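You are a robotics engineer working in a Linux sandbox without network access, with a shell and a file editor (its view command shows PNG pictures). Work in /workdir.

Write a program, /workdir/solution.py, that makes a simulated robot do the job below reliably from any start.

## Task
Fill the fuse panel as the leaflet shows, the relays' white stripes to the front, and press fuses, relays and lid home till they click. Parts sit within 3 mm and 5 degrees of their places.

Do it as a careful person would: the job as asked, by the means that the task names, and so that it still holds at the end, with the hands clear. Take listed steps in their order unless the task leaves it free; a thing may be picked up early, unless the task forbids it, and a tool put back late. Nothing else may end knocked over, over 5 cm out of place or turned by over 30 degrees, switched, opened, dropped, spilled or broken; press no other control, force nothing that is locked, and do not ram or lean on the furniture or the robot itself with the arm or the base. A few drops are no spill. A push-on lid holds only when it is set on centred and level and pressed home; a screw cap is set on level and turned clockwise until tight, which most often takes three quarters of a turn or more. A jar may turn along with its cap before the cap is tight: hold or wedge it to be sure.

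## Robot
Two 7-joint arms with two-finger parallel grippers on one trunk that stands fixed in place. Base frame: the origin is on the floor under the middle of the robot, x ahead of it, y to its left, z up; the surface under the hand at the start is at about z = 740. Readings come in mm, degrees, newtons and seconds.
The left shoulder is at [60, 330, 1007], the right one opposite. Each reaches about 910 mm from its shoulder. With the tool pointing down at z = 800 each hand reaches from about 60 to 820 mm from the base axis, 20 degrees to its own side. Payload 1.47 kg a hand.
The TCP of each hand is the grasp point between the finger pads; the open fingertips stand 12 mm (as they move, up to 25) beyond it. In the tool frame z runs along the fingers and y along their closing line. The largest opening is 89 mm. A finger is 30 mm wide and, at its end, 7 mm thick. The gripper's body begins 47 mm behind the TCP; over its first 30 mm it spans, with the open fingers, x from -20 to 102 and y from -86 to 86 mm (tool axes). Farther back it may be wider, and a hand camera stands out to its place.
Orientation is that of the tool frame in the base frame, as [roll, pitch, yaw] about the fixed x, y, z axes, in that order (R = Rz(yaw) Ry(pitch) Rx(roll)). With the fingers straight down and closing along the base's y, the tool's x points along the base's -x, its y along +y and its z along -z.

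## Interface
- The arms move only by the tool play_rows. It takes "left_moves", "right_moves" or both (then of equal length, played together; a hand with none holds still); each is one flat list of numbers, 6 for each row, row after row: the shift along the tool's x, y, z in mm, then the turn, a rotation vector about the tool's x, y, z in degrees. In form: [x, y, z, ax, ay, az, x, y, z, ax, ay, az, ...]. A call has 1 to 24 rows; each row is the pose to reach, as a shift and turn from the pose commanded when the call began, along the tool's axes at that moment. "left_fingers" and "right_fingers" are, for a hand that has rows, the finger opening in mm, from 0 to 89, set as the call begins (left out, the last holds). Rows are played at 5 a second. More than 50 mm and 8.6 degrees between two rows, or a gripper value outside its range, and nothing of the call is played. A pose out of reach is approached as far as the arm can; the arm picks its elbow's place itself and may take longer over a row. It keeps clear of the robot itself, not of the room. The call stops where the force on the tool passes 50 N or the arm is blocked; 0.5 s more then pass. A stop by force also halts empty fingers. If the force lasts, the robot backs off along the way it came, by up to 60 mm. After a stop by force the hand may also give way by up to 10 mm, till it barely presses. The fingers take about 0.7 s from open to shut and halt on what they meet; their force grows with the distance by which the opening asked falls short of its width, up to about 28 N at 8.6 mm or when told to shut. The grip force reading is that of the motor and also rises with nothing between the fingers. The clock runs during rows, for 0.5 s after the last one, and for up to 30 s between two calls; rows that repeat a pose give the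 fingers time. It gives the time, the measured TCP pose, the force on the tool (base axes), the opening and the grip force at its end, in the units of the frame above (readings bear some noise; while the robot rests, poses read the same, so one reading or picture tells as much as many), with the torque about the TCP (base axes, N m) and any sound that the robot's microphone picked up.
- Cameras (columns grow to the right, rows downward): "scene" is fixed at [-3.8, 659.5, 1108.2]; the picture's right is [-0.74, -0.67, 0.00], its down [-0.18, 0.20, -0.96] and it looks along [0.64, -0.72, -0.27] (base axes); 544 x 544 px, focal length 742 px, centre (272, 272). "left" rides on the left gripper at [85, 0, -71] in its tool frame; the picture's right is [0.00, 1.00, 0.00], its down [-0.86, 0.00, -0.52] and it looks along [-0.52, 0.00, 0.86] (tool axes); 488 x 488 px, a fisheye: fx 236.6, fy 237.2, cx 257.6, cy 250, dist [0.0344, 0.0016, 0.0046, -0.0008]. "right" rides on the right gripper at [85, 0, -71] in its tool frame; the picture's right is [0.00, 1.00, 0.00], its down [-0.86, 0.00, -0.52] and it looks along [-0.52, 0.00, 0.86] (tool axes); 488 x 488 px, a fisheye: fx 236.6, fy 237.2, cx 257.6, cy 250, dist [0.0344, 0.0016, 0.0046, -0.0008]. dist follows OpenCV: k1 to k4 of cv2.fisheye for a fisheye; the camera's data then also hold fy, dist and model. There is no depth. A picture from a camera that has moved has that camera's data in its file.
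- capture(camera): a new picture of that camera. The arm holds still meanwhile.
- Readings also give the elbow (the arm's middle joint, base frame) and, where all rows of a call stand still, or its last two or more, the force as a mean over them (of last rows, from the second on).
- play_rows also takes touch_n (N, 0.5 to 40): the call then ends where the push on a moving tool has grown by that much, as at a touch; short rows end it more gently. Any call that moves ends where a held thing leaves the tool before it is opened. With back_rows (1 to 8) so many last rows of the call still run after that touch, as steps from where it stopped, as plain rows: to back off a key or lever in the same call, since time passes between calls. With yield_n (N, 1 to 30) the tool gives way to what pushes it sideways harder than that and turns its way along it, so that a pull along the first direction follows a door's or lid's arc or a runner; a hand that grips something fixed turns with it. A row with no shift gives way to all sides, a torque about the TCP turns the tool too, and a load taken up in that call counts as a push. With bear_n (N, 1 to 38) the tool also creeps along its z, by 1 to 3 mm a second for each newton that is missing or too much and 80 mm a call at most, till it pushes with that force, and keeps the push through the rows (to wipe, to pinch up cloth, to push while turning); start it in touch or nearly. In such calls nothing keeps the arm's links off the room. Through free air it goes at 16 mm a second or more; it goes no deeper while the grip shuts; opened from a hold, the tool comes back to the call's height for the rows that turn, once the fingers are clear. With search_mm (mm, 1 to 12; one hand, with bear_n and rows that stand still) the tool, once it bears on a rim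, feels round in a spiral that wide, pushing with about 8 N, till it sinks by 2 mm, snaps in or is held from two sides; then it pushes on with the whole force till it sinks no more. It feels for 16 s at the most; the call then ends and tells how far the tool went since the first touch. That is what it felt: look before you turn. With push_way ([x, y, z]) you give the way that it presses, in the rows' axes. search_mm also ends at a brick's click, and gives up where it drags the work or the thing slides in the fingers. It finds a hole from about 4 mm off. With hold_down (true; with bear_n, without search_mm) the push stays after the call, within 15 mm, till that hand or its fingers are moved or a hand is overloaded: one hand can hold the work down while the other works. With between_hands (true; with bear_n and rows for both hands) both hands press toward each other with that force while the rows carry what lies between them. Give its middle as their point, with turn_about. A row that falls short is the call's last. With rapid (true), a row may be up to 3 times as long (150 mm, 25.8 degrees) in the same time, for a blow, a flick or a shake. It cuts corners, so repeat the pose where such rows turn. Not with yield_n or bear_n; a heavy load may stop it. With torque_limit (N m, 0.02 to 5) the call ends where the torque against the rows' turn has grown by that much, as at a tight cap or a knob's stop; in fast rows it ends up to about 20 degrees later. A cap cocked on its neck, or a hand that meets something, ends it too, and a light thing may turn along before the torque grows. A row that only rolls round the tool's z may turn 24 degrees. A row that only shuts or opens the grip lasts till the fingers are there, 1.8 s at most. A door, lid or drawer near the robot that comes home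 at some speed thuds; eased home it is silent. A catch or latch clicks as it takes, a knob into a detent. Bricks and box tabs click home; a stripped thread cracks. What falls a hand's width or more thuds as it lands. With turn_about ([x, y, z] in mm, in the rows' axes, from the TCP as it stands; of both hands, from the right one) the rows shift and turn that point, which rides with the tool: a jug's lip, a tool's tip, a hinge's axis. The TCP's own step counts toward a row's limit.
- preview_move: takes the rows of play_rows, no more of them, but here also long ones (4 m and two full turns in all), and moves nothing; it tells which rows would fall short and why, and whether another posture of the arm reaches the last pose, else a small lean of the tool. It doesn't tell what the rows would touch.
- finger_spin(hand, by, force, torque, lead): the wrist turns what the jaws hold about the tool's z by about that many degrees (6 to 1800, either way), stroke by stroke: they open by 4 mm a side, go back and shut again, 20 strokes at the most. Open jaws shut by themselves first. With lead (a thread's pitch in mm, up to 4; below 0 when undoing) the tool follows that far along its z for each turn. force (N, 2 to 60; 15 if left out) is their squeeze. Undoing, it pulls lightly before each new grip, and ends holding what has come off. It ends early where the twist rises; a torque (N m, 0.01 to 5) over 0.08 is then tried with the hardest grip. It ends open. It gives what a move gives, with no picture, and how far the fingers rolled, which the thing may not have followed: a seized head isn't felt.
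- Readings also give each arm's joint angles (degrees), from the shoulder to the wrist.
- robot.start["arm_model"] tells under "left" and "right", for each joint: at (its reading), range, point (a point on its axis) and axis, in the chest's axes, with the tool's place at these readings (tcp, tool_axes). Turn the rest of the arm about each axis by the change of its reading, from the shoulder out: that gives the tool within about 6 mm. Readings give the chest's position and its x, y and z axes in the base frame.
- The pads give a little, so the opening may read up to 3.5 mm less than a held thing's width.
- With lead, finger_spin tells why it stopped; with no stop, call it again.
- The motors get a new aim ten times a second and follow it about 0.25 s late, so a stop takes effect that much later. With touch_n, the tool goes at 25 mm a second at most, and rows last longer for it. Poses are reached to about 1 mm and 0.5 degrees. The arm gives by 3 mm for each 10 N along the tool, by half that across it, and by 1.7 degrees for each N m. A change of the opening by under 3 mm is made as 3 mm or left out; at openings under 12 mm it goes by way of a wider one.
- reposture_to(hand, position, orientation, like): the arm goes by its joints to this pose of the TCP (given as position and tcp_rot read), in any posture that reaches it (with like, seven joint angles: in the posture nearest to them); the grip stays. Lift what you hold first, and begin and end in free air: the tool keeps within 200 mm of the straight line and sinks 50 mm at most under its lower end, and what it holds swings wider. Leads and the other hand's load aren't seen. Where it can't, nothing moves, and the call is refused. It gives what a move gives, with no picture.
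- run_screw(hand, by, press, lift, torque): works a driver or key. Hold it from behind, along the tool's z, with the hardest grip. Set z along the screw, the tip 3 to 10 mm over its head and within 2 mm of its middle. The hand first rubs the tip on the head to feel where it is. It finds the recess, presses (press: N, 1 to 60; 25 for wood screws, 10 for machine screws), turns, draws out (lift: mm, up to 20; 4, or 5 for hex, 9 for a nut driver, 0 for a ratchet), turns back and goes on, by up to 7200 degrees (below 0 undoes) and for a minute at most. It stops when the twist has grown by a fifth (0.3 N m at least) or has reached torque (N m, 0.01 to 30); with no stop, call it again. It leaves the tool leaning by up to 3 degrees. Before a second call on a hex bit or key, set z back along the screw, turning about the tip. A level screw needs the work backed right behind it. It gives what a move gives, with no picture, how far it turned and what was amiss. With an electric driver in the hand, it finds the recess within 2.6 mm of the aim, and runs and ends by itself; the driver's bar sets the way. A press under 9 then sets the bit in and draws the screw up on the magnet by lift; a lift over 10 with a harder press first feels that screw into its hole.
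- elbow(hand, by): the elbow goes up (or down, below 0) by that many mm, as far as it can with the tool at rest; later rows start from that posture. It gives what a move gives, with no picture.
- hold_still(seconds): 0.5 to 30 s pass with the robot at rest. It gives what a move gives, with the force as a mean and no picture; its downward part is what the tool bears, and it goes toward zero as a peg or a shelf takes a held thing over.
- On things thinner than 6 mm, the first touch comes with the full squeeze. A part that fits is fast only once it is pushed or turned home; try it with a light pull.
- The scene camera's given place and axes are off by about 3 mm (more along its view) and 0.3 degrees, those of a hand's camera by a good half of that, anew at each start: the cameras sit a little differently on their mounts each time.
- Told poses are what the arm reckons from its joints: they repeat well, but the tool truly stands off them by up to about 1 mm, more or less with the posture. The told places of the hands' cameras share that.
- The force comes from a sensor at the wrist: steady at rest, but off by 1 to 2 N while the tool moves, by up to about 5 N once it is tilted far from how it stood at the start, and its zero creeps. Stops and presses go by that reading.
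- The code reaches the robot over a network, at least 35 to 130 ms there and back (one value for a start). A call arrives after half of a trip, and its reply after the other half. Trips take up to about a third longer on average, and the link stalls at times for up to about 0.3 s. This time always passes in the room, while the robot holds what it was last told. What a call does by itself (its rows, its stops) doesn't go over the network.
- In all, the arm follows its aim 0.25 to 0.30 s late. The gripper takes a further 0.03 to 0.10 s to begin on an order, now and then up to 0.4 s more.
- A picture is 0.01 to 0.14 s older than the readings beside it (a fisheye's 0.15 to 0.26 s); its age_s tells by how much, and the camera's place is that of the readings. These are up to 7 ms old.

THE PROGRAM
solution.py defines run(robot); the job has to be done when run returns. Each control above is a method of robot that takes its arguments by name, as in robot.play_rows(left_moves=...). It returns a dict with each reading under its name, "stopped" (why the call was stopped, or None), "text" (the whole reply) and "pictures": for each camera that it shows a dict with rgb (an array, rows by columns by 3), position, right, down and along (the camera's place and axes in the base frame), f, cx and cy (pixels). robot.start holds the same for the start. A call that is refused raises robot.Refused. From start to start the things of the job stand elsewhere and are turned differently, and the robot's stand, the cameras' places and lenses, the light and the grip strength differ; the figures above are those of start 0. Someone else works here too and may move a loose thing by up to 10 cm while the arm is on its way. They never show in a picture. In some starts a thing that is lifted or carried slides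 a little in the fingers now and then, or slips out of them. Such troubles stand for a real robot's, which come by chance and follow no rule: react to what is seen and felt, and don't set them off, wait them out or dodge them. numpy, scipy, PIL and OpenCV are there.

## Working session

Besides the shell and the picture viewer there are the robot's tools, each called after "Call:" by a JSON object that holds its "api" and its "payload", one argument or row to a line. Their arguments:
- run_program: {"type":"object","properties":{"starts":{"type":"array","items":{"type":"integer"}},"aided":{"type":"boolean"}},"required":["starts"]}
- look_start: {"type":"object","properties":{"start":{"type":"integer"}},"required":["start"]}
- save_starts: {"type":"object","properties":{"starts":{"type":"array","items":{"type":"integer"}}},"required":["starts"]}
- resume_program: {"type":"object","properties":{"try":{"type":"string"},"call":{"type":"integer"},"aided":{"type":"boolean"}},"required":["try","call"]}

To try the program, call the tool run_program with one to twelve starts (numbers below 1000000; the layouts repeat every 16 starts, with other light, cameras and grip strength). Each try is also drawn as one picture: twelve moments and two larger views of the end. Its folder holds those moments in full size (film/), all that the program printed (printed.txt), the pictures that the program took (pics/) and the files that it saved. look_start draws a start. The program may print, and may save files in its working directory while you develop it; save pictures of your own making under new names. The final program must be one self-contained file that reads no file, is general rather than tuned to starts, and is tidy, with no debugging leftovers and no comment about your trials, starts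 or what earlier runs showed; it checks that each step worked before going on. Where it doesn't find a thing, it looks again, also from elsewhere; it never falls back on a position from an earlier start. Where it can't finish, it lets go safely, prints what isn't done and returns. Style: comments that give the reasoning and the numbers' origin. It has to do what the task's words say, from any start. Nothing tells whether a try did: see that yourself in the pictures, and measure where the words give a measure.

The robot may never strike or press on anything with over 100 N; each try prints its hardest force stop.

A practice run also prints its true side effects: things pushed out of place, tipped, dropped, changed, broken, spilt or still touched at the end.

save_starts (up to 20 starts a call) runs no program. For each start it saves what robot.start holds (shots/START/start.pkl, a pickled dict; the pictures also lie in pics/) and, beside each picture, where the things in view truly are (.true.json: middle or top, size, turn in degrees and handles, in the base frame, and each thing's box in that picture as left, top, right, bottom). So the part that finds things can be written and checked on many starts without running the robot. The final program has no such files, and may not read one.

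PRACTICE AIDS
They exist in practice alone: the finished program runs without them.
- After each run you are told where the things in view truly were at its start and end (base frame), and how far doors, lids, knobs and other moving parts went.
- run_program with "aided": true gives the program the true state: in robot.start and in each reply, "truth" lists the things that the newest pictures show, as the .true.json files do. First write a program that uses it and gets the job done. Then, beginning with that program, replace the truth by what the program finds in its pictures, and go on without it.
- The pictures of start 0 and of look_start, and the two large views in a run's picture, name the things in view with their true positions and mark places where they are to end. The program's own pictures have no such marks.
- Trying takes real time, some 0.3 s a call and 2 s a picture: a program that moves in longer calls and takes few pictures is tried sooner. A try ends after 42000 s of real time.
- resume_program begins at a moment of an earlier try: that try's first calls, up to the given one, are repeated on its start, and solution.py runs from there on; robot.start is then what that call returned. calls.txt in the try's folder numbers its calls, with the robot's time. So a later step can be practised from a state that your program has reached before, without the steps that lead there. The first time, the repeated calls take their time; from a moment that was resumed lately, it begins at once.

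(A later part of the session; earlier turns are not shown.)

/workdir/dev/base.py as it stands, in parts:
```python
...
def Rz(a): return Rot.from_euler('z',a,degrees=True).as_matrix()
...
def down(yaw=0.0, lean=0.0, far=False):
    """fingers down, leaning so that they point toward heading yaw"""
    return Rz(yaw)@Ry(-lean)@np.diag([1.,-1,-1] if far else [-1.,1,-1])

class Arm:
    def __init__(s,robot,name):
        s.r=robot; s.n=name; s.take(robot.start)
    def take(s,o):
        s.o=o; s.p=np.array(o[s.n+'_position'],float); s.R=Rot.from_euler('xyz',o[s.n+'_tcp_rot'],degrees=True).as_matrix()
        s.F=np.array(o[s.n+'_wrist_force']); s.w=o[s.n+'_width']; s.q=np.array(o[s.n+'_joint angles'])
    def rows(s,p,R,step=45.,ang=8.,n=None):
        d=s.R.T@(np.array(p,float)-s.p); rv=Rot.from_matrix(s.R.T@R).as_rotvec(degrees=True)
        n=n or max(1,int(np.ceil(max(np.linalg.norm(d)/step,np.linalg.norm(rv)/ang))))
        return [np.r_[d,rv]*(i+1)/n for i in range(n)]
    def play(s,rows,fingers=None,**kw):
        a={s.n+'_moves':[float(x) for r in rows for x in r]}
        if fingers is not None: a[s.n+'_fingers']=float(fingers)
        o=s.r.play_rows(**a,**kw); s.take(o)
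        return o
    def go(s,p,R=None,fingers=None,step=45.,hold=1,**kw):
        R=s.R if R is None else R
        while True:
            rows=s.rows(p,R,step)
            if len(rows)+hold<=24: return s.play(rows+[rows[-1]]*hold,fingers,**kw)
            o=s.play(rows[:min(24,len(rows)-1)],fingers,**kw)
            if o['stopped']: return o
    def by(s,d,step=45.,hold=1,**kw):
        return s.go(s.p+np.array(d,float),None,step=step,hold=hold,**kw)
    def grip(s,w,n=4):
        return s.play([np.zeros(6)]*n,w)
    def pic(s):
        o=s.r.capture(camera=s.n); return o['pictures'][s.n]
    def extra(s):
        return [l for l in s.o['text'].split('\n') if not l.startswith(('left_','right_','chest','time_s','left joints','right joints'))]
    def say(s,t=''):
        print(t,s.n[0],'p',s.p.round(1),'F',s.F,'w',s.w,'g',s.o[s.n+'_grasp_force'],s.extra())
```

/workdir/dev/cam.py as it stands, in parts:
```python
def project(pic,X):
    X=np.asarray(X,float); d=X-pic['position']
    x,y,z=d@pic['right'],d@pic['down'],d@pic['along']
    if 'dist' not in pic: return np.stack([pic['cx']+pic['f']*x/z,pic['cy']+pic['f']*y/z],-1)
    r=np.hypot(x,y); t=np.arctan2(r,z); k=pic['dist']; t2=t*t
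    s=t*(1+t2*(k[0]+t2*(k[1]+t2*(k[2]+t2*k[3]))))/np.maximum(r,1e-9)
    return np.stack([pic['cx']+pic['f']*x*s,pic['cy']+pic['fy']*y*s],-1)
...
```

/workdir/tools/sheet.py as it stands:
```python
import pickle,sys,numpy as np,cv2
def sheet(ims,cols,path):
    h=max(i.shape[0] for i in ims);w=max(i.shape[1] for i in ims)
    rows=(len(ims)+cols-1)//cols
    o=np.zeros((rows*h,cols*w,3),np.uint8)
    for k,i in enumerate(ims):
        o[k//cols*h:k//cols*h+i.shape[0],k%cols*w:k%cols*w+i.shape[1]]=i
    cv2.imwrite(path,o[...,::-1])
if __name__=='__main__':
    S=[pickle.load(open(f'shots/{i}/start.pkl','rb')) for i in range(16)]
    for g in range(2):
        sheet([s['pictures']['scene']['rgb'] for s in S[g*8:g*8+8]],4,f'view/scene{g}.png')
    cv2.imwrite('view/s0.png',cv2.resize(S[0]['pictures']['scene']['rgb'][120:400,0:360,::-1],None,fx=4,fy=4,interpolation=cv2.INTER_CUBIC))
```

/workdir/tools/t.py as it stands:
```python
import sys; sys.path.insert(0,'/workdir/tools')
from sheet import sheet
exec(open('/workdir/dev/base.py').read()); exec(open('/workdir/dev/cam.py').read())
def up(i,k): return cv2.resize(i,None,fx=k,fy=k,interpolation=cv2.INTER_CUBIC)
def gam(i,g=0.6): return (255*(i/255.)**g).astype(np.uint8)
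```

```bash
cd /workdir; ls -la runs/005_start0 runs/005_start0/pics | head -30; ps aux | head -20; for f in runs/005_start0/pics/*.json; do echo $f; cat $f; echo; done | head -20
```

```text
runs/005_start0:
total 4316
drwxr-xr-x 4 agent agent    4096 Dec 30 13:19 .
drwxr-xr-x 6 agent agent    4096 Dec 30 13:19 ..
drwxr-xr-x 2 agent agent 4390912 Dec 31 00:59 .link
drwxr-xr-x 2 agent agent    4096 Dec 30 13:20 pics
-rw-r--r-- 1 agent agent     264 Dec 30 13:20 printed.txt
-rw-r--r-- 1 agent agent    5211 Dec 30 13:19 solution.py

runs/005_start0/pics:
total 2456
drwxr-xr-x 2 agent agent   4096 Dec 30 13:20 .
drwxr-xr-x 4 agent agent   4096 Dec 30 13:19 ..
-rw-r--r-- 1 agent agent    270 Jan  1  1970 000_left.json
-rw-r--r-- 1 agent agent 286411 Jan  1  1970 000_left.png
-rw-r--r-- 1 agent agent    272 Jan  1  1970 000_right.json
-rw-r--r-- 1 agent agent 350832 Jan  1  1970 000_right.png
-rw-r--r-- 1 agent agent    195 Jan  1  1970 000_scene.json
-rw-r--r-- 1 agent agent 414054 Jan  1  1970 000_scene.png
-rw-r--r-- 1 agent agent    273 Jan  1  1970 026_left.json
-rw-r--r-- 1 agent agent 278514 Jan  1  1970 026_left.png
-rw-r--r-- 1 agent agent    273 Jan  1  1970 028_left.json
-rw-r--r-- 1 agent agent 280186 Jan  1  1970 028_left.png
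-rw-r--r-- 1 agent agent    274 Jan  1  1970 030_left.json
-rw-r--r-- 1 agent agent 282594 Jan  1  1970 030_left.png
-rw-r--r-- 1 agent agent    273 Jan  1  1970 034_left.json
-rw-r--r-- 1 agent agent 283145 Jan  1  1970 034_left.png
-rw-r--r-- 1 agent agent    274 Jan  1  1970 036_left.json
-rw-r--r-- 1 agent agent 283206 Jan  1  1970 036_left.png
USER       PID %CPU %MEM    VSZ   RSS TTY      STAT START   TIME COMMAND
root         1  0.3  0.3  64524 12788 ?        S<Ll Dec30   3:08 /process_api --firecracker-init --addr 0.0.0.0:2024 --max-ws-buffer-size 32768 --block-local-connections --log-vsock-port 5002 --control-vsock-port 5001 --listen-vsock-port 2024 --tcp-readiness-only --auth-required
root         2  0.0  0.0      0     0 ?        S    Dec30   0:00 [kthreadd]
root         3  0.0  0.0      0     0 ?        S    Dec30   0:00 [pool_workqueue_release]
root         4  0.0  0.0      0     0 ?        I<   Dec30   0:00 [kworker/R-rcu_gp]
root         5  0.0  0.0      0     0 ?        I<   Dec30   0:00 [kworker/R-sync_wq]
root         6  0.0  0.0      0     0 ?        I<   Dec30   0:00 [kworker/R-kvfree_rcu_reclaim]
root         7  0.0  0.0      0     0 ?        I<   Dec30   0:00 [kworker/R-slub_flushwq]
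root         8  0.0  0.0      0     0 ?        I<   Dec30   0:00 [kworker/R-netns]
root        10  0.0  0.0      0     0 ?        I<   Dec30   0:00 [kworker/0:0H-kblockd]
root        13  0.0  0.0      0     0 ?        I<   Dec30   0:00 [kworker/R-mm_percpu_wq]
root        14  0.0  0.0      0     0 ?        S    Dec30   0:00 [ksoftirqd/0]
root        15  0.0  0.0      0     0 ?        I    Dec30   0:06 [rcu_preempt]
root        16  0.0  0.0      0     0 ?        S    Dec30   0:00 [rcu_exp_par_gp_kthread_worker/0]
root        17  0.0  0.0      0     0 ?        S    Dec30   0:00 [rcu_exp_gp_kthread_worker]
root        18  0.0  0.0      0     0 ?        S    Dec30   0:00 [migration/0]
root        19  0.0  0.0      0     0 ?        I<   Dec30   0:00 [kworker/R-vmap_drain]
root        20  0.0  0.0      0     0 ?        I<   Dec30   0:00 [kworker/R-vmap_drain_helpers]
root        21  0.0  0.0      0     0 ?        S    Dec30   0:00 [cpuhp/0]
root        22  0.0  0.0      0     0 ?        S    Dec30   0:00 [cpuhp/1]
runs/005_start0/pics/000_left.json
{"position": [347.0, 245.6, 1161.4], "right": [0.0007, 1.0, 0.0003], "down": [0.8563, -0.0007, 0.5165], "along": [0.5165, -0.0001, -0.8563], "f": 236.6, "cx": 257.6, "cy": 250.0, "fy": 237.2, "dist": [0.0344, 0.0016, 0.0046, -0.0008], "model": "fisheye", "age_s": 0.233}
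runs/005_start0/pics/000_right.json
{"position": [355.3, -143.7, 1126.7], "right": [0.0045, 1.0, -0.0014], "down": [0.8557, -0.0031, 0.5174], "along": [0.5174, -0.0035, -0.8557], "f": 236.6, "cx": 257.6, "cy": 250.0, "fy": 237.2, "dist": [0.0344, 0.0016, 0.0046, -0.0008], "model": "fisheye", "age_s": 0.161}
runs/005_start0/pics/000_scene.json
{"position": [-3.8, 659.5, 1108.2], "right": [-0.7435, -0.6688, 0.0], "down": [-0.1777, 0.1976, -0.964], "along": [0.6447, -0.7167, -0.2657], "f": 741.5, "cx": 272.0, "cy": 272.0, "age_s": 0.072}
runs/005_start0/pics/026_left.json
{"position": [449.2, 205.3, 1036.6], "right": [0.9687, 0.2474, -0.0201], "down": [0.2238, -0.8354, 0.5019], "along": [0.1074, -0.4907, -0.8647], "f": 236.6, "cx": 257.6, "cy": 250.0, "fy": 237.2, "dist": [0.0344, 0.0016, 0.0046, -0.0008], "model": "fisheye", "age_s": 0.23}
runs/005_start0/pics/028_left.json
{"position": [449.2, 205.2, 1036.4], "right": [0.9687, 0.2474, -0.0204], "down": [0.224, -0.8354, 0.5018], "along": [0.1071, -0.4907, -0.8648], "f": 236.6, "cx": 257.6, "cy": 250.0, "fy": 237.2, "dist": [0.0344, 0.0016, 0.0046, -0.0008], "model": "fisheye", "age_s": 0.239}
runs/005_start0/pics/030_left.json
{"position": [449.7, 204.4, 1035.5], "right": [0.9686, 0.2475, -0.0207], "down": [0.2241, -0.8355, 0.5018], "along": [0.1069, -0.4906, -0.8648], "f": 236.6, "cx": 257.6, "cy": 250.0, "fy": 237.2, "dist": [0.0344, 0.0016, 0.0046, -0.0008], "model": "fisheye", "age_s": 0.239}
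runs/005_start0/pics/034_left.json
{"position": [449.9, 203.7, 1034.6], "right": [0.9687, 0.2472, -0.023], "down": [0.2252, -0.8357, 0.5009], "along": [0.1046, -0.4903, -0.8652], "f": 236.6, "cx": 257.6, "cy": 250.0, "fy": 237.2, "dist": [0.0344, 0.0016, 0.0046, -0.0008], "model": "fisheye", "age_s": 0.243}
runs/005_start0/pics/036_left.json
{"position": [449.9, 203.7, 1034.6], "right": [0.9687, 0.2472, -0.0231], "down": [0.2253, -0.8357, 0.5009], "along": [0.1045, -0.4903, -0.8652], "f": 236.6, "cx": 257.6, "cy": 250.0, "fy": 237.2, "dist": [0.0344, 0.0016, 0.0046, -0.0008], "model": "fisheye", "age_s": 0.242}
```

```bash
cd /workdir; ls runs/005_start0/.link | wc -l; ls runs/005_start0/pics | tail -4
python3 - <<'E'
import re
s=open('dev/base.py').read()
s=s.replace("""        while True:
            rows=s.rows(p,R,step)""","""        for _ in range(3):
            rows=s.rows(p,R,step)""")
s=s.replace("""            if o['stopped']: return o
""","""            if o['stopped']: return o
        raise RuntimeError('pose not reached '+o['text'])
""")
s=s.replace("""        a={s.n+'_moves'""","""        budget()
        a={s.n+'_moves'""")
s=s.replace("class Arm:","""T0=time.time(); CALLS=[0]
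def budget():
    CALLS[0]+=1
    if CALLS[0]>400 or time.time()-T0>900: raise RuntimeError('budget spent')
class Arm:""")
open('dev/base.py','w').write(s)
E
cat dev/base.py dev/cam.py > solution.py; cat >> solution.py <<'E'

def run(robot):
    R=Arm(robot,'right'); L=Arm(robot,'left')
    o=R.go([400,-400,1000]); print(o['text'])
    rows=L.rows([480,100,950],down(-90))
    o=robot.preview_move(left_moves=[float(x) for r in rows for x in r]); print({k:v for k,v in o.items()})
    o=L.go([480,100,950],down(-90)); print(o['text'])
    o=L.by([0,0,20]); print(o['text'])
E
```

```text
161588
034_left.json
034_left.png
036_left.json
036_left.png
```

Call:
{"api": "run_program", "payload": {
  "starts": [0],
  "aided": true
}}

```text
start 0: the program ran to its end; ended at 7 s after 4 calls; force stops 0; side effects: none; picture: runs/006_start0/film.png
truly, at the start (base frame, mm): grey relay middle [468.0, -312.0, 759.0], turned -98.0 degrees; black relay middle [576.0, -398.0, 754.0], turned 116.0 degrees; green relay middle [446.0, -157.0, 759.0], turned -120.0 degrees; green maxi fuse middle [696.0, 168.0, 764.0], turned -122.0 degrees; blue maxi fuse middle [728.0, 219.0, 764.0], turned -122.0 degrees; red blade fuse middle [567.0, 234.0, 757.0], turned -82.0 degrees; orange blade fuse middle [529.0, 182.0, 757.0], turned -82.0 degrees; yellow blade fuse middle [579.0, 143.0, 757.0], turned -82.0 degrees; blue blade fuse middle [517.0, 273.0, 757.0], turned -82.0 degrees; blue blade fuse middle [573.0, 188.0, 757.0], turned -82.0 degrees; white blade fuse middle [536.0, 137.0, 757.0], turned -82.0 degrees; red blade fuse middle [523.0, 228.0, 757.0], turned -82.0 degrees; yellow blade fuse middle [560.0, 279.0, 757.0], turned -82.0 degrees; panel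 lid middle [714.0, -313.0, 772.0], turned -92.0 degrees; long fuse holder middle [548.0, 208.0, 747.0], turned -82.0 degrees; short fuse holder middle [712.0, 194.0, 750.0], turned -122.0 degrees
truly, at the end (base frame, mm): grey relay middle [468.0, -312.0, 759.0], turned -98.0 degrees; black relay middle [576.0, -398.0, 754.0], turned 116.0 degrees; green relay middle [446.0, -157.0, 759.0], turned -120.0 degrees; green maxi fuse middle [696.0, 168.0, 764.0], turned -122.0 degrees; blue maxi fuse middle [728.0, 219.0, 764.0], turned -122.0 degrees; red blade fuse middle [567.0, 234.0, 757.0], turned -82.0 degrees; orange blade fuse middle [529.0, 182.0, 757.0], turned -82.0 degrees; yellow blade fuse middle [579.0, 143.0, 757.0], turned -82.0 degrees; blue blade fuse middle [517.0, 273.0, 757.0], turned -82.0 degrees; blue blade fuse middle [573.0, 188.0, 757.0], turned -82.0 degrees; white blade fuse middle [536.0, 137.0, 757.0], turned -82.0 degrees; red blade fuse middle [523.0, 228.0, 757.0], turned -82.0 degrees; yellow blade fuse middle [560.0, 279.0, 757.0], turned -82.0 degrees; panel lid middle [714.0, -313.0, 772.0], turned -92.0 degrees; long fuse holder middle [548.0, 208.0, 747.0], turned -82.0 degrees; short fuse holder middle [712.0, 194.0, 750.0], turned -122.0 degrees
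tre': [536.0, 137.0, 757.0], 'size': [19.0, 5.0, 19.0], 'yaw': -82.0, 'tilt': 0, 'foot_top_z': [747.0, 766.0]}, {'name': 'red blade fuse', 'centre': [523.0, 228.0, 757.0], 'size': [19.0, 5.0, 19.0], 'yaw': -82.0, 'tilt': 0, 'foot_top_z': [747.0, 766.0]}, {'name': 'yellow blade fuse', 'centre': [560.0, 279.0, 757.0], 'size': [19.0, 5.0, 19.0], 'yaw': -82.0, 'tilt': 0, 'foot_top_z': [747.0, 766.0]}, {'name': 'panel lid', 'centre': [714.0, -313.0, 772.0], 'size': [217.0, 119.0, 64.0], 'yaw': -92.0, 'tilt': 0, 'foot_top_z': [740.0, 804.0]}, {'name': 'long fuse holder', 'centre': [548.0, 208.0, 747.0], 'size': [190.0, 84.0, 14.0], 'yaw': -82.0, 'tilt': 0, 'foot_top_z': [740.0, 754.0]}, {'name': 'short fuse holder', 'centre': [712.0, 194.0, 750.0], 'size': [130.0, 40.0, 20.0], 'yaw': -122.0, 'tilt': 0, 'foot_top_z': [740.0, 760.0]}], 'pictures': {}}
time_s: 5.7
left_position: [471.3, 122.8, 971.9]
left_tcp_rot: [179.8, -0.1, 104.2]
left_wrist_force: [0.1, 0.1, 0.0]
left_torque: [-0.01, 0.01, 0.0]
left_width: 88.7
left_grasp_force: 0.1
left_joint angles: [157.6, -106.1, -43.3, 110.5, -91.6, 138.9, -175.6]
left_elbow: [344.2, 408.0, 961.9]
left hand out of reach, approached as far as the arm can: row 11 (row 11: joint 7 at its end (1 is at the shoulder); short by 15.0 mm and 7.0 degrees)
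right_position: [399.5, -400.0, 999.6]
right_tcp_rot: [-179.9, 0.0, 179.8]
right_wrist_force: [0.0, 0.0, 0.2]
right_torque: [-0.01, -0.01, 0.0]
right_width: 88.7
right_grasp_force: 0.1
right_joint angles: [58.1, -48.4, -52.2, 133.1, -36.6, 83.1, -157.1]
right_elbow: [-8.9, -519.8, 1226.0]
left joints allow a turn about the tool's z of: [0.0, -350.0]
chest position: [-0.1, -0.0, 1007.1]
chest axes: [[1.0, 0.0, 0.0], [0.0, 1.0, 0.0], [0.0, 0.0, 1.0]]
time_s: 7.5
left_position: [471.5, 122.5, 991.7]
left_tcp_rot: [179.8, 0.0, 104.2]
left_wrist_force: [0.1, -0.1, 0.1]
left_torque: [0.0, 0.02, 0.0]
left_width: 88.7
left_grasp_force: 0.1
left_joint angles: [156.4, -101.2, -44.3, 108.0, -87.6, 136.7, -175.2]
left_elbow: [344.9, 414.0, 987.1]
right_position: [399.5, -399.9, 999.6]
right_tcp_rot: [-179.9, 0.0, 179.8]
right_wrist_force: [-0.1, 0.1, 0.1]
right_torque: [-0.02, -0.02, 0.0]
right_width: 88.7
right_grasp_force: 0.0
right_joint angles: [58.1, -48.4, -52.2, 133.1, -36.6, 83.1, -157.1]
right_elbow: [-8.9, -519.8, 1226.0]
left joints allow a turn about the tool's z of: [0.0, -350.0]
chest position: [-0.1, -0.0, 1007.1]
chest axes: [[1.0, 0.0, 0.0], [0.0, 1.0, 0.0], [0.0, 0.0, 1.0]]
```

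```bash
cd /workdir; rm -rf runs/005_start0/.link; python3 - <<'E'
s=open('dev/base.py').read()
i=s.index("    def rows("); j=s.index("    def play(")
s=s[:i]+'''    def split(s,p,R,near=180.):
        z=R[:,2]; ax=np.cross([0,0,-1.],z); t=ax/max(np.linalg.norm(ax),1e-9)*np.arccos(np.clip(-z[2],-1,1))
        M=Rot.from_rotvec(-t).as_matrix()@R; psi=np.degrees(np.arctan2(-M[1,0],-M[0,0]))
        d=np.array(p)-247*z-[60,330 if s.n=='left' else -330,0]; h=np.degrees(np.arctan2(d[1],d[0]))+near
        return t,h+(psi-h+180)%360-180
    def path(s,p,R,step=45.,ang=7.5):
        p=np.array(p,float)
        t0,a0=s.split(s.p,s.R,180+s.q[6]*(1 if s.n=='left' else -1)); t1,a1=s.split(p,R)
        if Rot.from_matrix(s.R.T@R).magnitude()<.3: a1=a0+(a1-a0+180)%360-180
        n=max(1,int(np.ceil(max(np.linalg.norm(p-s.p)/step,np.hypot(np.degrees(np.linalg.norm(t1-t0)),a1-a0)/ang))))
        return [(s.p+(p-s.p)*f,Rot.from_rotvec(t0+(t1-t0)*f).as_matrix()@Rz(a0+(a1-a0)*f)@np.diag([-1.,1,-1])) for f in np.arange(1,n+1)/n]
    def rows(s,p,R,step=45.):
        return [np.r_[s.R.T@(q-s.p),Rot.from_matrix(s.R.T@Q).as_rotvec(degrees=True)] for q,Q in s.path(p,R,step)]
'''+s[j:]
s=s.replace("o=s.play(rows[:min(24,len(rows)-1)],fingers,**kw)","o=s.play(rows[:min(22,len(rows)-1)],fingers,**kw)")
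open('dev/base.py','w').write(s)
E
cat dev/base.py dev/cam.py > solution.py; cat >> solution.py <<'E'

def run(robot):
    R=Arm(robot,'right'); L=Arm(robot,'left')
    P=[]
    def shot(a,tag):
        p=a.pic(); P.append((tag,a.n,a.p.copy(),a.R.copy(),a.w,p))
    R.go([400,-400,1000])
    L.go([480,0,850],down(0,0,True),fingers=0); print(L.q)
    for lean in (0,10,20,40):
        L.go([480,0,775],down(0,lean,True)); L.go([480,0,775],down(0,lean,True))
        L.by([0,0,-20],step=1,hold=0,touch_n=3); L.say('touch%d'%lean); L.by([0,0,20])
    L.by([0,0,80])
    for yaw,lean,far in((0,0,True),(0,20,True),(-60,0,True),(60,0,True)):
        L.go([640,-31,870],down(yaw,lean,far),fingers=89); shot(L,'panel')
    L.go([640,-31,870],down(0,20,True),fingers=26)
    Rt=down(8,20,True)
    f=np.array([523,228,757.5])   # lowest finger corner 3.5 above the wood
    corner=np.array([-15,0,25.])
    tcp=f-Rt@corner+Rz(8)@[-5,0,0]
    L.go(tcp+[0,0,50],Rt); shot(L,'above')
    L.go(tcp+[0,0,15],Rt); shot(L,'above2')
    L.go(tcp,Rt,step=4); shot(L,'at'); L.say('at')
    L.grip(0); L.say('grip'); shot(L,'gripped')
    L.by([0,0,12],step=2); L.say('lift')
    L.by([0,0,60]); L.say('lift'); shot(L,'lifted')
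    Rt=down(0,20,True)
    s=np.array([640.3-11.5,-31+83.3,775+3.5])
    tcp=s-Rt@corner+[-5,0,0]
    L.go(tcp+[0,0,40],Rt);shot(L,'over')
    L.go(tcp+[0,0,10],Rt);L.go(tcp+[0,0,10],Rt); shot(L,'over2'); L.say('over'); print(tcp,L.q)
    pickle.dump(P,open('P.pkl','wb'))
    for i in range(20):
        L.by([0,0,-1]); L.say('down')
        if i in (3,6): shot(L,'in')
        if abs(L.F[2])>25: break
    shot(L,'in')
    pickle.dump(P,open('P.pkl','wb'))
E
```

```text
(no output)
```

Call:
{"api": "run_program", "payload": {
  "starts": [0],
  "aided": true
}}

```text
start 0: the program ran to its end; ended at 81 s after 68 calls; force stops 0; side effects: fb fuse is still touched; picture: runs/007_start0/film.png
truly, at the start (base frame, mm): grey relay middle [468.0, -312.0, 759.0], turned -98.0 degrees; black relay middle [576.0, -398.0, 754.0], turned 116.0 degrees; green relay middle [446.0, -157.0, 759.0], turned -120.0 degrees; green maxi fuse middle [696.0, 168.0, 764.0], turned -122.0 degrees; blue maxi fuse middle [728.0, 219.0, 764.0], turned -122.0 degrees; red blade fuse middle [567.0, 234.0, 757.0], turned -82.0 degrees; orange blade fuse middle [529.0, 182.0, 757.0], turned -82.0 degrees; yellow blade fuse middle [579.0, 143.0, 757.0], turned -82.0 degrees; blue blade fuse middle [517.0, 273.0, 757.0], turned -82.0 degrees; blue blade fuse middle [573.0, 188.0, 757.0], turned -82.0 degrees; white blade fuse middle [536.0, 137.0, 757.0], turned -82.0 degrees; red blade fuse middle [523.0, 228.0, 757.0], turned -82.0 degrees; yellow blade fuse middle [560.0, 279.0, 757.0], turned -82.0 degrees; panel lid middle [714.0, -313.0, 772.0], turned -92.0 degrees; long fuse holder middle [548.0, 208.0, 747.0], turned -82.0 degrees; short fuse holder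 middle [712.0, 194.0, 750.0], turned -122.0 degrees
truly, at the end (base frame, mm): grey relay middle [468.0, -312.0, 759.0], turned -98.0 degrees; black relay middle [576.0, -398.0, 754.0], turned 116.0 degrees; green relay middle [446.0, -157.0, 759.0], turned -120.0 degrees; green maxi fuse middle [696.0, 168.0, 764.0], turned -122.0 degrees; blue maxi fuse middle [728.0, 219.0, 764.0], turned -122.0 degrees; red blade fuse middle [567.0, 234.0, 757.0], turned -82.0 degrees; orange blade fuse middle [529.0, 182.0, 757.0], turned -82.0 degrees; yellow blade fuse middle [579.0, 143.0, 757.0], turned -82.0 degrees; blue blade fuse middle [517.0, 273.0, 757.0], turned -82.0 degrees; blue blade fuse middle [573.0, 188.0, 757.0], turned -82.0 degrees; white blade fuse middle [536.0, 137.0, 757.0], turned -82.0 degrees; red blade fuse middle [631.0, 52.0, 784.0], turned -90.0 degrees; yellow blade fuse middle [560.0, 279.0, 757.0], turned -82.0 degrees; panel lid middle [714.0, -313.0, 772.0], turned -92.0 degrees; short fuse holder middle [712.0, 194.0, 750.0], turned -122.0 degrees; long fuse holder middle [548.0, 208.0, 747.0], turned -82.0 degrees
 (left hand): the force on the tool changed by as much as was asked; the commanded pose now lies on the row's line, as far along as the tool got"]
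touch10 l p [480.   -0.3 766.6] F [0.1 0.2 0.3] w 0.0 g 22.8 ["stopped in row 11 (left hand): the force on the tool changed by as much as was asked; the commanded pose now lies on the row's line, as far along as the tool got"]
touch20 l p [479.7  -0.2 768.1] F [0.1 0.3 0.2] w 0.0 g 22.6 ["stopped in row 9 (left hand): the force on the tool changed by as much as was asked; the commanded pose now lies on the row's line, as far along as the tool got"]
touch40 l p [480.9   0.1 768.3] F [0.2 0.4 0.3] w 0.0 g 22.5 ["stopped in row 9 (left hand): the force on the tool changed by as much as was asked; the commanded pose now lies on the row's line, as far along as the tool got"]
at l p [523.6 227.5 785.6] F [0.1 0.3 0. ] w 26.1 g 0.0 []
grip l p [523.6 227.5 785.7] F [0.1 0.3 0.2] w 19.1 g 28.3 []
lift l p [524.1 227.5 797.9] F [ 0.1  0.3 -0.1] w 19.1 g 28.1 []
lift l p [523.6 228.2 857.8] F [ 0.1  0.2 -0.1] w 19.1 g 27.9 []
over l p [630.2  52.6 816.6] F [ 0.3  0.2 -0.1] w 19.1 g 28.2 []
[629.34  52.3  807.12] [ 59.8  37.9 -34.9 105.2  20.8  26.5  16.8]
down l p [629.8  52.6 816.5] F [0.3 0.1 0.1] w 19.1 g 27.9 []
down l p [630.   52.9 815.7] F [0.6 0.2 0.7] w 19.1 g 27.6 []
down l p [630.1  52.9 815.2] F [0.2 0.5 2.2] w 19.1 g 27.9 []
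down l p [630.   52.9 814.5] F [-0.2  0.7  3.5] w 19.1 g 28.0 []
down l p [630.   52.9 814.5] F [-0.5  0.9  4.2] w 19.1 g 27.6 []
down l p [630.   52.8 814. ] F [-1.   0.9  5.1] w 19.1 g 27.6 []
down l p [630.   52.4 814.1] F [-2.   1.3  7. ] w 19.1 g 27.7 []
down l p [630.   52.4 814.1] F [-1.9  1.3  7. ] w 19.1 g 27.6 []
down l p [630.   52.3 813.9] F [-2.9  1.7  8.7] w 19.1 g 27.7 []
down l p [630.1  52.3 813.7] F [-3.8  2.1 10.3] w 19.1 g 27.3 []
down l p [630.   52.3 813.6] F [-3.   1.3 11.4] w 19.1 g 28.1 []
down l p [630.9  52.4 812.8] F [-3.2  1.4 11.3] w 19.1 g 27.9 []
down l p [631.1  52.4 812.7] F [-3.3  1.5 12.5] w 19.1 g 28.5 []
down l p [631.6  52.6 812.6] F [-3.2  1.6 13.1] w 19.1 g 28.2 []
down l p [631.8  52.6 812.4] F [-2.2  1.3 14.2] w 19.1 g 27.6 []
down l p [632.4  52.4 812.3] F [-2.2  1.5 14.9] w 19.1 g 28.2 []
down l p [632.4  52.4 812.2] F [-2.   1.5 14.9] w 19.1 g 27.8 []
down l p [632.9  52.5 811.9] F [-1.8  2.3 16.1] w 19.1 g 28.3 []
down l p [633.6  52.5 811.3] F [-1.9  2.4 17. ] w 19.1 g 28.5 []
down l p [633.7  52.6 811.2] F [-0.8  2.1 17.1] w 19.1 g 27.7 []
```

```bash
cd /workdir; head -3 runs/007_start0/printed.txt | cut -c1-100; python3 - <<'E'
exec(open('/workdir/tools/t.py').read())
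P=pickle.load(open('runs/007_start0/P.pkl','rb'))
print([(i,p[0]) for i,p in enumerate(P)])
sheet([gam(up(P[i][5]['rgb'][215:345,192:322],4.5),.7) for i in (5,6,7,8,10,11,12,13)],4,'view/a.png')
E
```

```text
[ 62.8  22.2 -26.7 111.1  12.6  49.5  29.5]
touch0 l p [479.5   0.5 764.3] F [0.1 0.1 0.5] w 0.0 g 22.8 ["stopped in row 13 (left hand): the for
touch10 l p [480.   -0.3 766.6] F [0.1 0.2 0.3] w 0.0 g 22.8 ["stopped in row 11 (left hand): the fo
[(0, 'panel'), (1, 'panel'), (2, 'panel'), (3, 'panel'), (4, 'above'), (5, 'above2'), (6, 'at'), (7, 'gripped'), (8, 'lifted'), (9, 'over'), (10, 'over2'), (11, 'in'), (12, 'in'), (13, 'in')]
```

View /workdir/view/a.png

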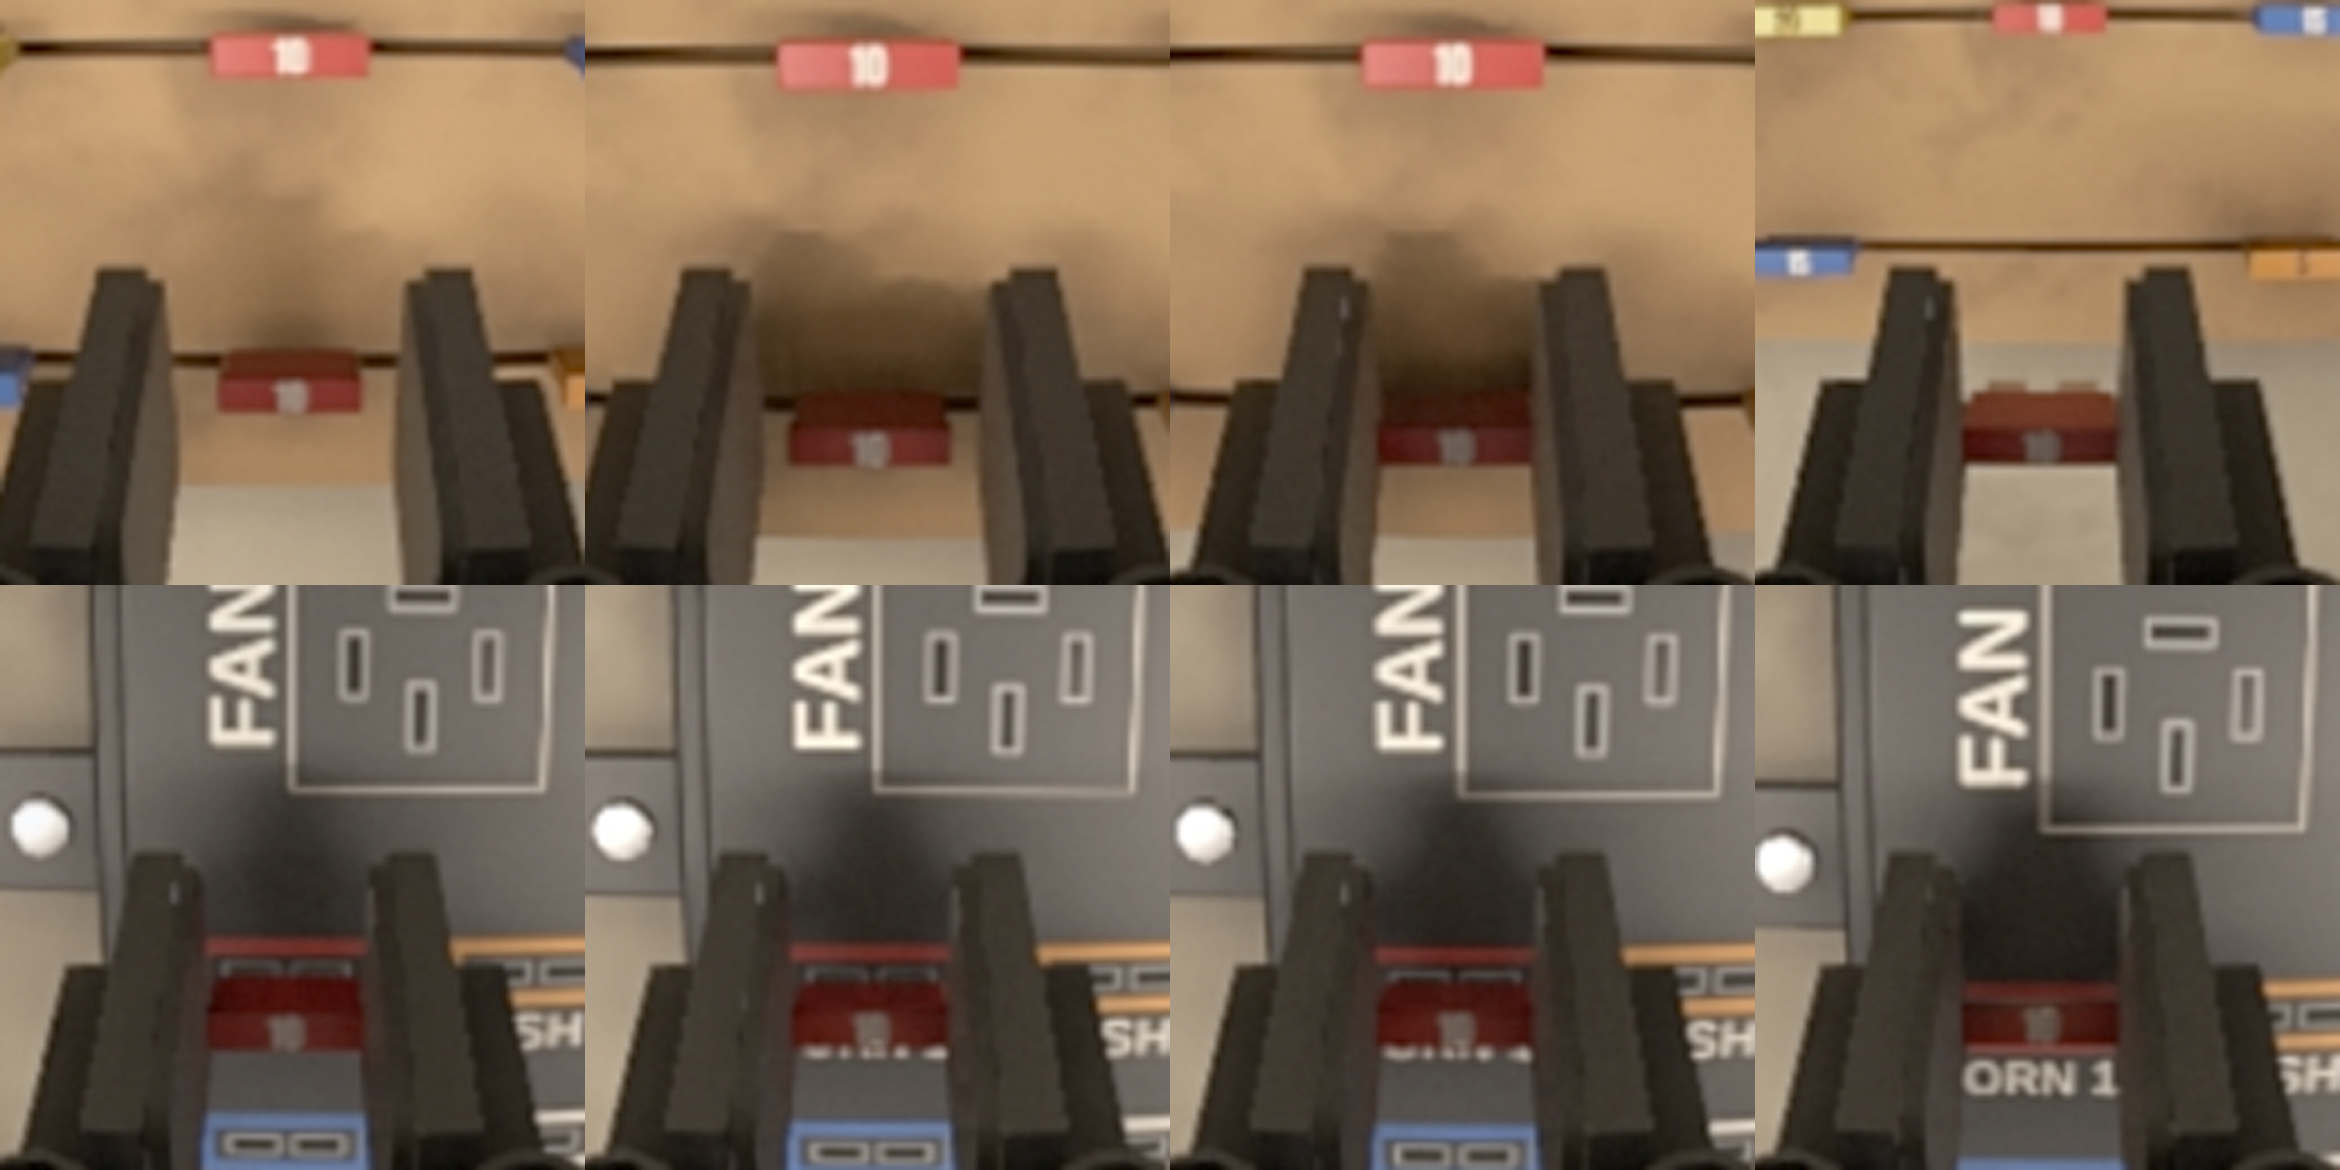

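```bash
cd /workdir; cat > dev/panel0.py <<'E'
from scipy.optimize import least_squares
SLOTS=[('blade',c,u,v) for v,cs in ((-11.5,'red orange yellow blue'),(-38.5,'blue white red yellow')) for u,c in zip((-83,-49,-15,19),cs.split())]+[('maxi','green',75,-11.5),('maxi','blue',75,-38.5)]+[('relay',c,u,30.5) for c,u in (('grey',-66),('black',0),('green',66))]
FRAME={'blade':(11.45,3.9,2.2),'maxi':(16.65,5.9,2.4),'relay':(16.3,16.2,1.3)}
INK={'red':(1,-.7,-.3),'orange':(.8,0,-1),'yellow':(.3,.5,-1),'blue':(-.8,0,1),'green':(-.8,1,-.2),'white':(.3,.4,.3)}
def sample(img,uv):
    f=uv.reshape(-1,2).astype(np.float32); n=len(f); m=-n%256
    f=np.r_[f,np.zeros((m,2),np.float32)].reshape(-1,256,2)
    o=cv2.remap(img,f[...,0].copy(),f[...,1].copy(),cv2.INTER_CUBIC)
    return o.reshape((-1,)+img.shape[2:])[:n].reshape(uv.shape[:-1]+img.shape[2:])
def strips():
    C,N,K,Wd=[],[],[],[]
    for kind,col,u,v in SLOTS:
        a,b,w=FRAME[kind]
        for n,d,h in (((1,0),a,b),((-1,0),a,b),((0,1),b,a),((0,-1),b,a)):
            k=max(1,int(h//4))
            for t in (np.arange(k)-(k-1)/2)*6:
                C.append([u+n[0]*d-n[1]*t,v+n[1]*d+n[0]*t,0]); N.append([n[0],n[1],0]); K.append(INK['white' if kind=='relay' else col]); Wd.append(w)
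    return map(np.array,(C,N,K,Wd))
def fit_panel(pic,p,R,reach=(4,2,1.2),prior=.5):
    C,N,K,Wd=strips(); T=np.cross([0,0,1.],N); img=pic['rgb'].astype(np.float32)
    for r in reach:
        t=np.arange(-r-2.4,r+2.41,.2); s=np.linspace(-2,2,5)
        X=C[:,None,None]+t[None,:,None,None]*N[:,None,None]+s[None,None,:,None]*T[:,None,None]
        pr=np.einsum('ntsc,nc->nt',sample(img,project(pic,X@R.T+p)),K)/5
        k=np.arange(-2.4,2.41,.2); sg=Wd[:,None]*.5
        ker=(1-(k/sg)**2)*np.exp(-.5*(k/sg)**2); ker-=ker.mean(1,keepdims=True); ker/=np.linalg.norm(ker,axis=1,keepdims=True)
        win=np.lib.stride_tricks.sliding_window_view(pr,len(k),1)
        c=np.einsum('ntk,nk->nt',win,ker); j=np.clip(c.argmax(1),1,c.shape[1]-2); i=np.arange(len(C))
        q=c[i,j]/(win[i,j].std(1)*np.sqrt(len(k))+1e-6)
        a,b,d=c[i,j-1],c[i,j],c[i,j+1]
        off=t[12+j]+.2*np.clip(.5*(a-d)/np.minimum(a-2*b+d,-1e-6),-1,1)
        ok=(q>.7)&(b>25)&(b>=a)&(b>=d)
        Y=(C+off[:,None]*N)[ok]; uv=project(pic,Y@R.T+p); tn=project(pic,(Y+T[ok])@R.T+p)-uv
        nn=np.stack([-tn[:,1],tn[:,0]],1)/np.linalg.norm(tn,axis=1,keepdims=True)
        def pose(x): return p+x[:3],Rot.from_rotvec(x[3:],degrees=True).as_matrix()@R
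        def res(x):
            pp,RR=pose(x); return np.r_[((project(pic,C[ok]@RR.T+pp)-uv)*nn).sum(1),RR[:2,2]*57.3/prior*.15]
        o=least_squares(res,np.zeros(6),loss='cauchy',f_scale=.15*r); p,R=pose(o.x)
    return p,R,ok.sum(),np.median(abs(o.fun))
def yaw_of(R): return np.degrees(np.arctan2(R[1,0],R[0,0]))
E
echo "exec(open('/workdir/dev/panel0.py').read())" >> tools/t.py
python3 - <<'E'
exec(open('/workdir/tools/t.py').read())
for f,idx in (('004',range(8)),('007',(0,1,2,3,9,10,11,12,13))):
  P=pickle.load(open(f'runs/{f}_start0/P.pkl','rb'))
  for i in idx:
    t=time.time(); p,R,n,e=fit_panel(P[i][5],np.array([640.3,-31,775]),Rz(-90))
    print(P[i][0],p,round(yaw_of(R),2),R[:2,2]*57.3,n,round(e,3),'slot',R@[-83,-11.5,0]+p,round(time.time()-t,2))
E
```

```text
panel900 [640.19 -31.32 774.68] -90.19 [0.18 0.07] 69 0.042 slot [628.97  51.72 774.6 ] 0.04
panel840 [640.21 -30.94 775.52] -90.19 [0.12 0.1 ] 102 0.044 slot [628.99  52.1  775.39] 0.02
panel810 [640.25 -30.74 775.33] -90.18 [0.05 0.05] 113 0.066 slot [629.01  52.3  775.26] 0.02
panel810r [640.36 -31.25 774.69] -90.21 [0.15 0.14] 108 0.047 slot [629.16  51.8  774.52] 0.02
panel810l [640.16 -30.52 775.25] -90.12 [-0.18 -0.03] 109 0.076 slot [628.84  52.51 775.25] 0.03
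panel810lf [640.69 -31.73 774.76] -90.23 [0.22 0.16] 90 0.061 slot [629.52  51.31 774.57] 0.02
panel810rf [641.41 -32.3  775.3 ] -90.29 [0.17 0.23] 88 0.053 slot [630.33  50.76 775.  ] 0.02
leaflet [641.5  -31.42 776.5 ] -90.24 [0.01 0.13] 80 0.078 slot [630.35  51.62 776.32] 0.02
panel [640.58 -30.08 779.53] -90.09 [-0.24  0.03] 112 0.094 slot [629.21  52.94 779.44] 0.03
panel [638.66 -31.03 779.23] -90.17 [-0.08 -0.02] 99 0.068 slot [627.4   52.   779.24] 0.03
panel [640.96 -31.56 779.2 ] -90.07 [-0.32  0.11] 101 0.048 slot [629.55  51.45 778.98] 0.02
panel [638.15 -29.37 779.02] -90.19 [-0.3  -0.08] 101 0.06 slot [626.92  53.67 779.07] 0.03
over [639.21 -28.99 779.48] -90.04 [-0.07  0.05] 88 0.055 slot [627.77  54.02 779.4 ] 0.03
over2 [639.21 -29.54 779.33] -89.98 [-0.04  0.17] 102 0.048 slot [627.68  53.45 779.08] 0.03
in [639.26 -29.45 779.56] -89.99 [-0.06  0.16] 102 0.055 slot [627.74  53.54 779.31] 0.02
in [639.07 -29.77 779.36] -90.01 [0.01 0.16] 103 0.052 slot [627.58  53.23 779.13] 0.02
in [639.22 -29.57 779.38] -90.02 [0.04 0.1 ] 102 0.055 slot [627.75  53.43 779.25] 0.02
```

```bash
cd /workdir; sed -i "s/        return \[l for l in s.o/        return [l[:60] for l in s.o/" dev/base.py; cat dev/base.py dev/cam.py dev/panel0.py > solution.py; cat >> solution.py <<'E'

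def run(robot):
    R=Arm(robot,'right'); L=Arm(robot,'left')
    P=[]
    def shot(a,tag):
        p=a.pic(); P.append((tag,a.n,a.p.copy(),a.R.copy(),a.w,p)); pickle.dump(P,open('P.pkl','wb'))
    R.go([400,-400,1000])
    lean=10
    Rt=down(8,lean,True)
    f=np.array([523,228,756])
    corner=np.array([-15,0,25.])
    tcp=f-Rt@corner+Rz(8)@[-9,0,0]
    L.go(tcp+[0,0,60],Rt,fingers=26)
    L.go(tcp+[0,0,15],Rt)
    L.go(tcp,Rt,step=4); shot(L,'at'); L.say('at')
    L.grip(0); L.say('grip')
    L.by([0,0,12],step=2)
    L.by([0,0,60]); L.by([-80,0,0]); shot(L,'lifted')
    Rt=down(0,lean,True)
    s=np.array([640.3-11.5+1,-31+83.3,776+2])
    tcp=s-Rt@corner+[-9,0,0]
    L.go(tcp+[0,0,40],Rt)
    L.go(tcp+[0,0,10],Rt); shot(L,'over2'); L.say('over'); print(tcp)
    def probe(dx,dy):
        L.go(tcp+[dx,dy,10],Rt); L.go(tcp+[dx,dy,9.5],Rt); a=L.p-tcp
        o=L.go(L.p-[0,0,9],Rt,step=.5,hold=0,touch_n=2)
        print(a,L.p-tcp,L.F,[l[:17] for l in L.extra()]); z=(L.p-tcp)
        L.by([0,0,9.5-z[2]],hold=0); return z
    Z=[probe(dx,0) for dx in np.arange(-2,2.1,.4)]
    zs=np.array([z[2] for z in Z]); bx=np.mean([z[0] for z in Z if z[2]<zs.min()+.3])
    for dy in np.arange(-2,2.1,.4): probe(bx,dy)
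    shot(L,'end')
E
```

```text
(no output)
```

Call:
{"api": "run_program", "payload": {
  "starts": [0],
  "aided": true
}}

```text
start 0: the program ran to its end; ended at 131 s after 103 calls; force stops 0; side effects: fb fuse is still touched; picture: runs/008_start0/film.png
truly, at the start (base frame, mm): grey relay middle [468.0, -312.0, 759.0], turned -98.0 degrees; black relay middle [576.0, -398.0, 754.0], turned 116.0 degrees; green relay middle [446.0, -157.0, 759.0], turned -120.0 degrees; green maxi fuse middle [696.0, 168.0, 764.0], turned -122.0 degrees; blue maxi fuse middle [728.0, 219.0, 764.0], turned -122.0 degrees; red blade fuse middle [567.0, 234.0, 757.0], turned -82.0 degrees; orange blade fuse middle [529.0, 182.0, 757.0], turned -82.0 degrees; yellow blade fuse middle [579.0, 143.0, 757.0], turned -82.0 degrees; blue blade fuse middle [517.0, 273.0, 757.0], turned -82.0 degrees; blue blade fuse middle [573.0, 188.0, 757.0], turned -82.0 degrees; white blade fuse middle [536.0, 137.0, 757.0], turned -82.0 degrees; red blade fuse middle [523.0, 228.0, 757.0], turned -82.0 degrees; yellow blade fuse middle [560.0, 279.0, 757.0], turned -82.0 degrees; panel lid middle [714.0, -313.0, 772.0], turned -92.0 degrees; long fuse holder middle [548.0, 208.0, 747.0], turned -82.0 degrees; short fuse holder middle [712.0, 194.0, 750.0], turned -122.0 degrees
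truly, at the end (base frame, mm): grey relay middle [468.0, -312.0, 759.0], turned -98.0 degrees; black relay middle [576.0, -398.0, 754.0], turned 116.0 degrees; green relay middle [446.0, -157.0, 759.0], turned -120.0 degrees; green maxi fuse middle [696.0, 168.0, 764.0], turned -122.0 degrees; blue maxi fuse middle [728.0, 219.0, 764.0], turned -122.0 degrees; red blade fuse middle [567.0, 234.0, 757.0], turned -82.0 degrees; orange blade fuse middle [529.0, 182.0, 757.0], turned -82.0 degrees; yellow blade fuse middle [579.0, 143.0, 757.0], turned -82.0 degrees; blue blade fuse middle [517.0, 273.0, 757.0], turned -82.0 degrees; blue blade fuse middle [573.0, 188.0, 757.0], turned -82.0 degrees; white blade fuse middle [536.0, 137.0, 757.0], turned -82.0 degrees; red blade fuse middle [629.0, 54.0, 789.0], turned -90.0 degrees; yellow blade fuse middle [560.0, 279.0, 757.0], turned -82.0 degrees; panel lid middle [714.0, -313.0, 772.0], turned -92.0 degrees; short fuse holder middle [712.0, 194.0, 750.0], turned -122.0 degrees; long fuse holder middle [548.0, 208.0, 747.0], turned -82.0 degrees
at l p [524.5 228.1 783.2] F [-0.1  0.1  0.2] w 26.1 g 0.0 []
grip l p [524.4 228.1 783.3] F [-0.1  0.1  0.4] w 19.1 g 28.2 []
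over l p [632.   53.3 815.7] F [0.2 0.  0. ] w 19.1 g 27.7 []
[631.23  52.3  805.22]
[-1.53  0.3   9.48] [-1.03  0.    7.98] [ 0.5 -0.1  0.1] ['stopped in row 5 ']
[-1.83 -0.6  10.28] [-1.63  0.2   7.08] [ 0.8 -0.2 -0.1] ['stopped in row 9 ']
[-1.83  0.5   8.58] [-1.83  0.3   7.08] [ 0.6 -0.1 -0.1] ['stopped in row 7 ']
[-0.83 -0.9   9.18] [-1.03 -0.6   6.38] [0.  0.2 0.3] ['stopped in row 9 ']
[-0.33  0.    9.08] [-0.43 -0.3   6.98] [ 0.6 -0.4  0. ] ['stopped in row 8 ']
[-0.53 -0.1   9.38] [-0.53 -0.7   7.18] [ 0.5 -0.2 -0.1] ['stopped in row 9 ']
[ 0.77 -0.6  10.68] [ 1.17 -0.6   6.78] [0.2 0.2 0.4] ['stopped in row 10']
[0.87 1.1  9.08] [0.97 0.8  7.88] [0.3 0.1 0.1] ['stopped in row 6 ']
[1.37 0.1  9.88] [ 1.27 -0.1   7.28] [0.3 0.  0.3] ['stopped in row 8 ']
[1.97 0.3  9.08] [1.77 0.3  6.68] [ 0.7 -0.3  0.1] ['stopped in row 9 ']
[ 2.27 -0.5   9.78] [ 2.07 -0.4   7.78] [ 1.2 -0.1  0.2] ['stopped in row 6 ']
[ 0.07 -2.3   9.78] [ 0.27 -2.2   6.38] [0.2 0.  0.4] ['stopped in row 9 ']
[ 0.97 -1.5   9.28] [ 0.77 -2.2   6.28] [0.4 0.2 0.5] ['stopped in row 12']
[ 0.87 -1.2   9.78] [ 0.47 -2.2   6.38] [0.  0.2 0.9] ['stopped in row 10']
[ 0.57 -0.6   9.48] [ 0.57 -0.5   6.48] [0.3 0.1 0.4] ['stopped in row 10']
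[ 0.57 -0.5   9.88] [ 0.97 -0.2   6.38] [1.1 0.2 0.2] ['stopped in row 11']
[-0.73  0.1   9.78] [-0.13  0.    6.38] [0.3 0.1 0.4] ['stopped in row 12']
[ 0.97 -0.1   9.18] [1.47 0.2  7.68] [ 1.2  0.5 -0.2] ['stopped in row 5 ']
[0.47 0.3  9.58] [1.27 1.1  6.88] [1.1 0.  0.5] ['stopped in row 10']
[0.97 1.3  8.88] [1.47 1.1  7.58] [1.2 0.  0.2] ['stopped in row 8 ']
[-0.13  1.3   9.58] [0.07 1.5  6.88] [ 0.5  0.  -0.4] ['stopped in row 8 ']
[0.37 2.   8.68] [0.27 1.6  6.98] [ 0.5  0.1 -0.3] ['stopped in row 9 ']
```

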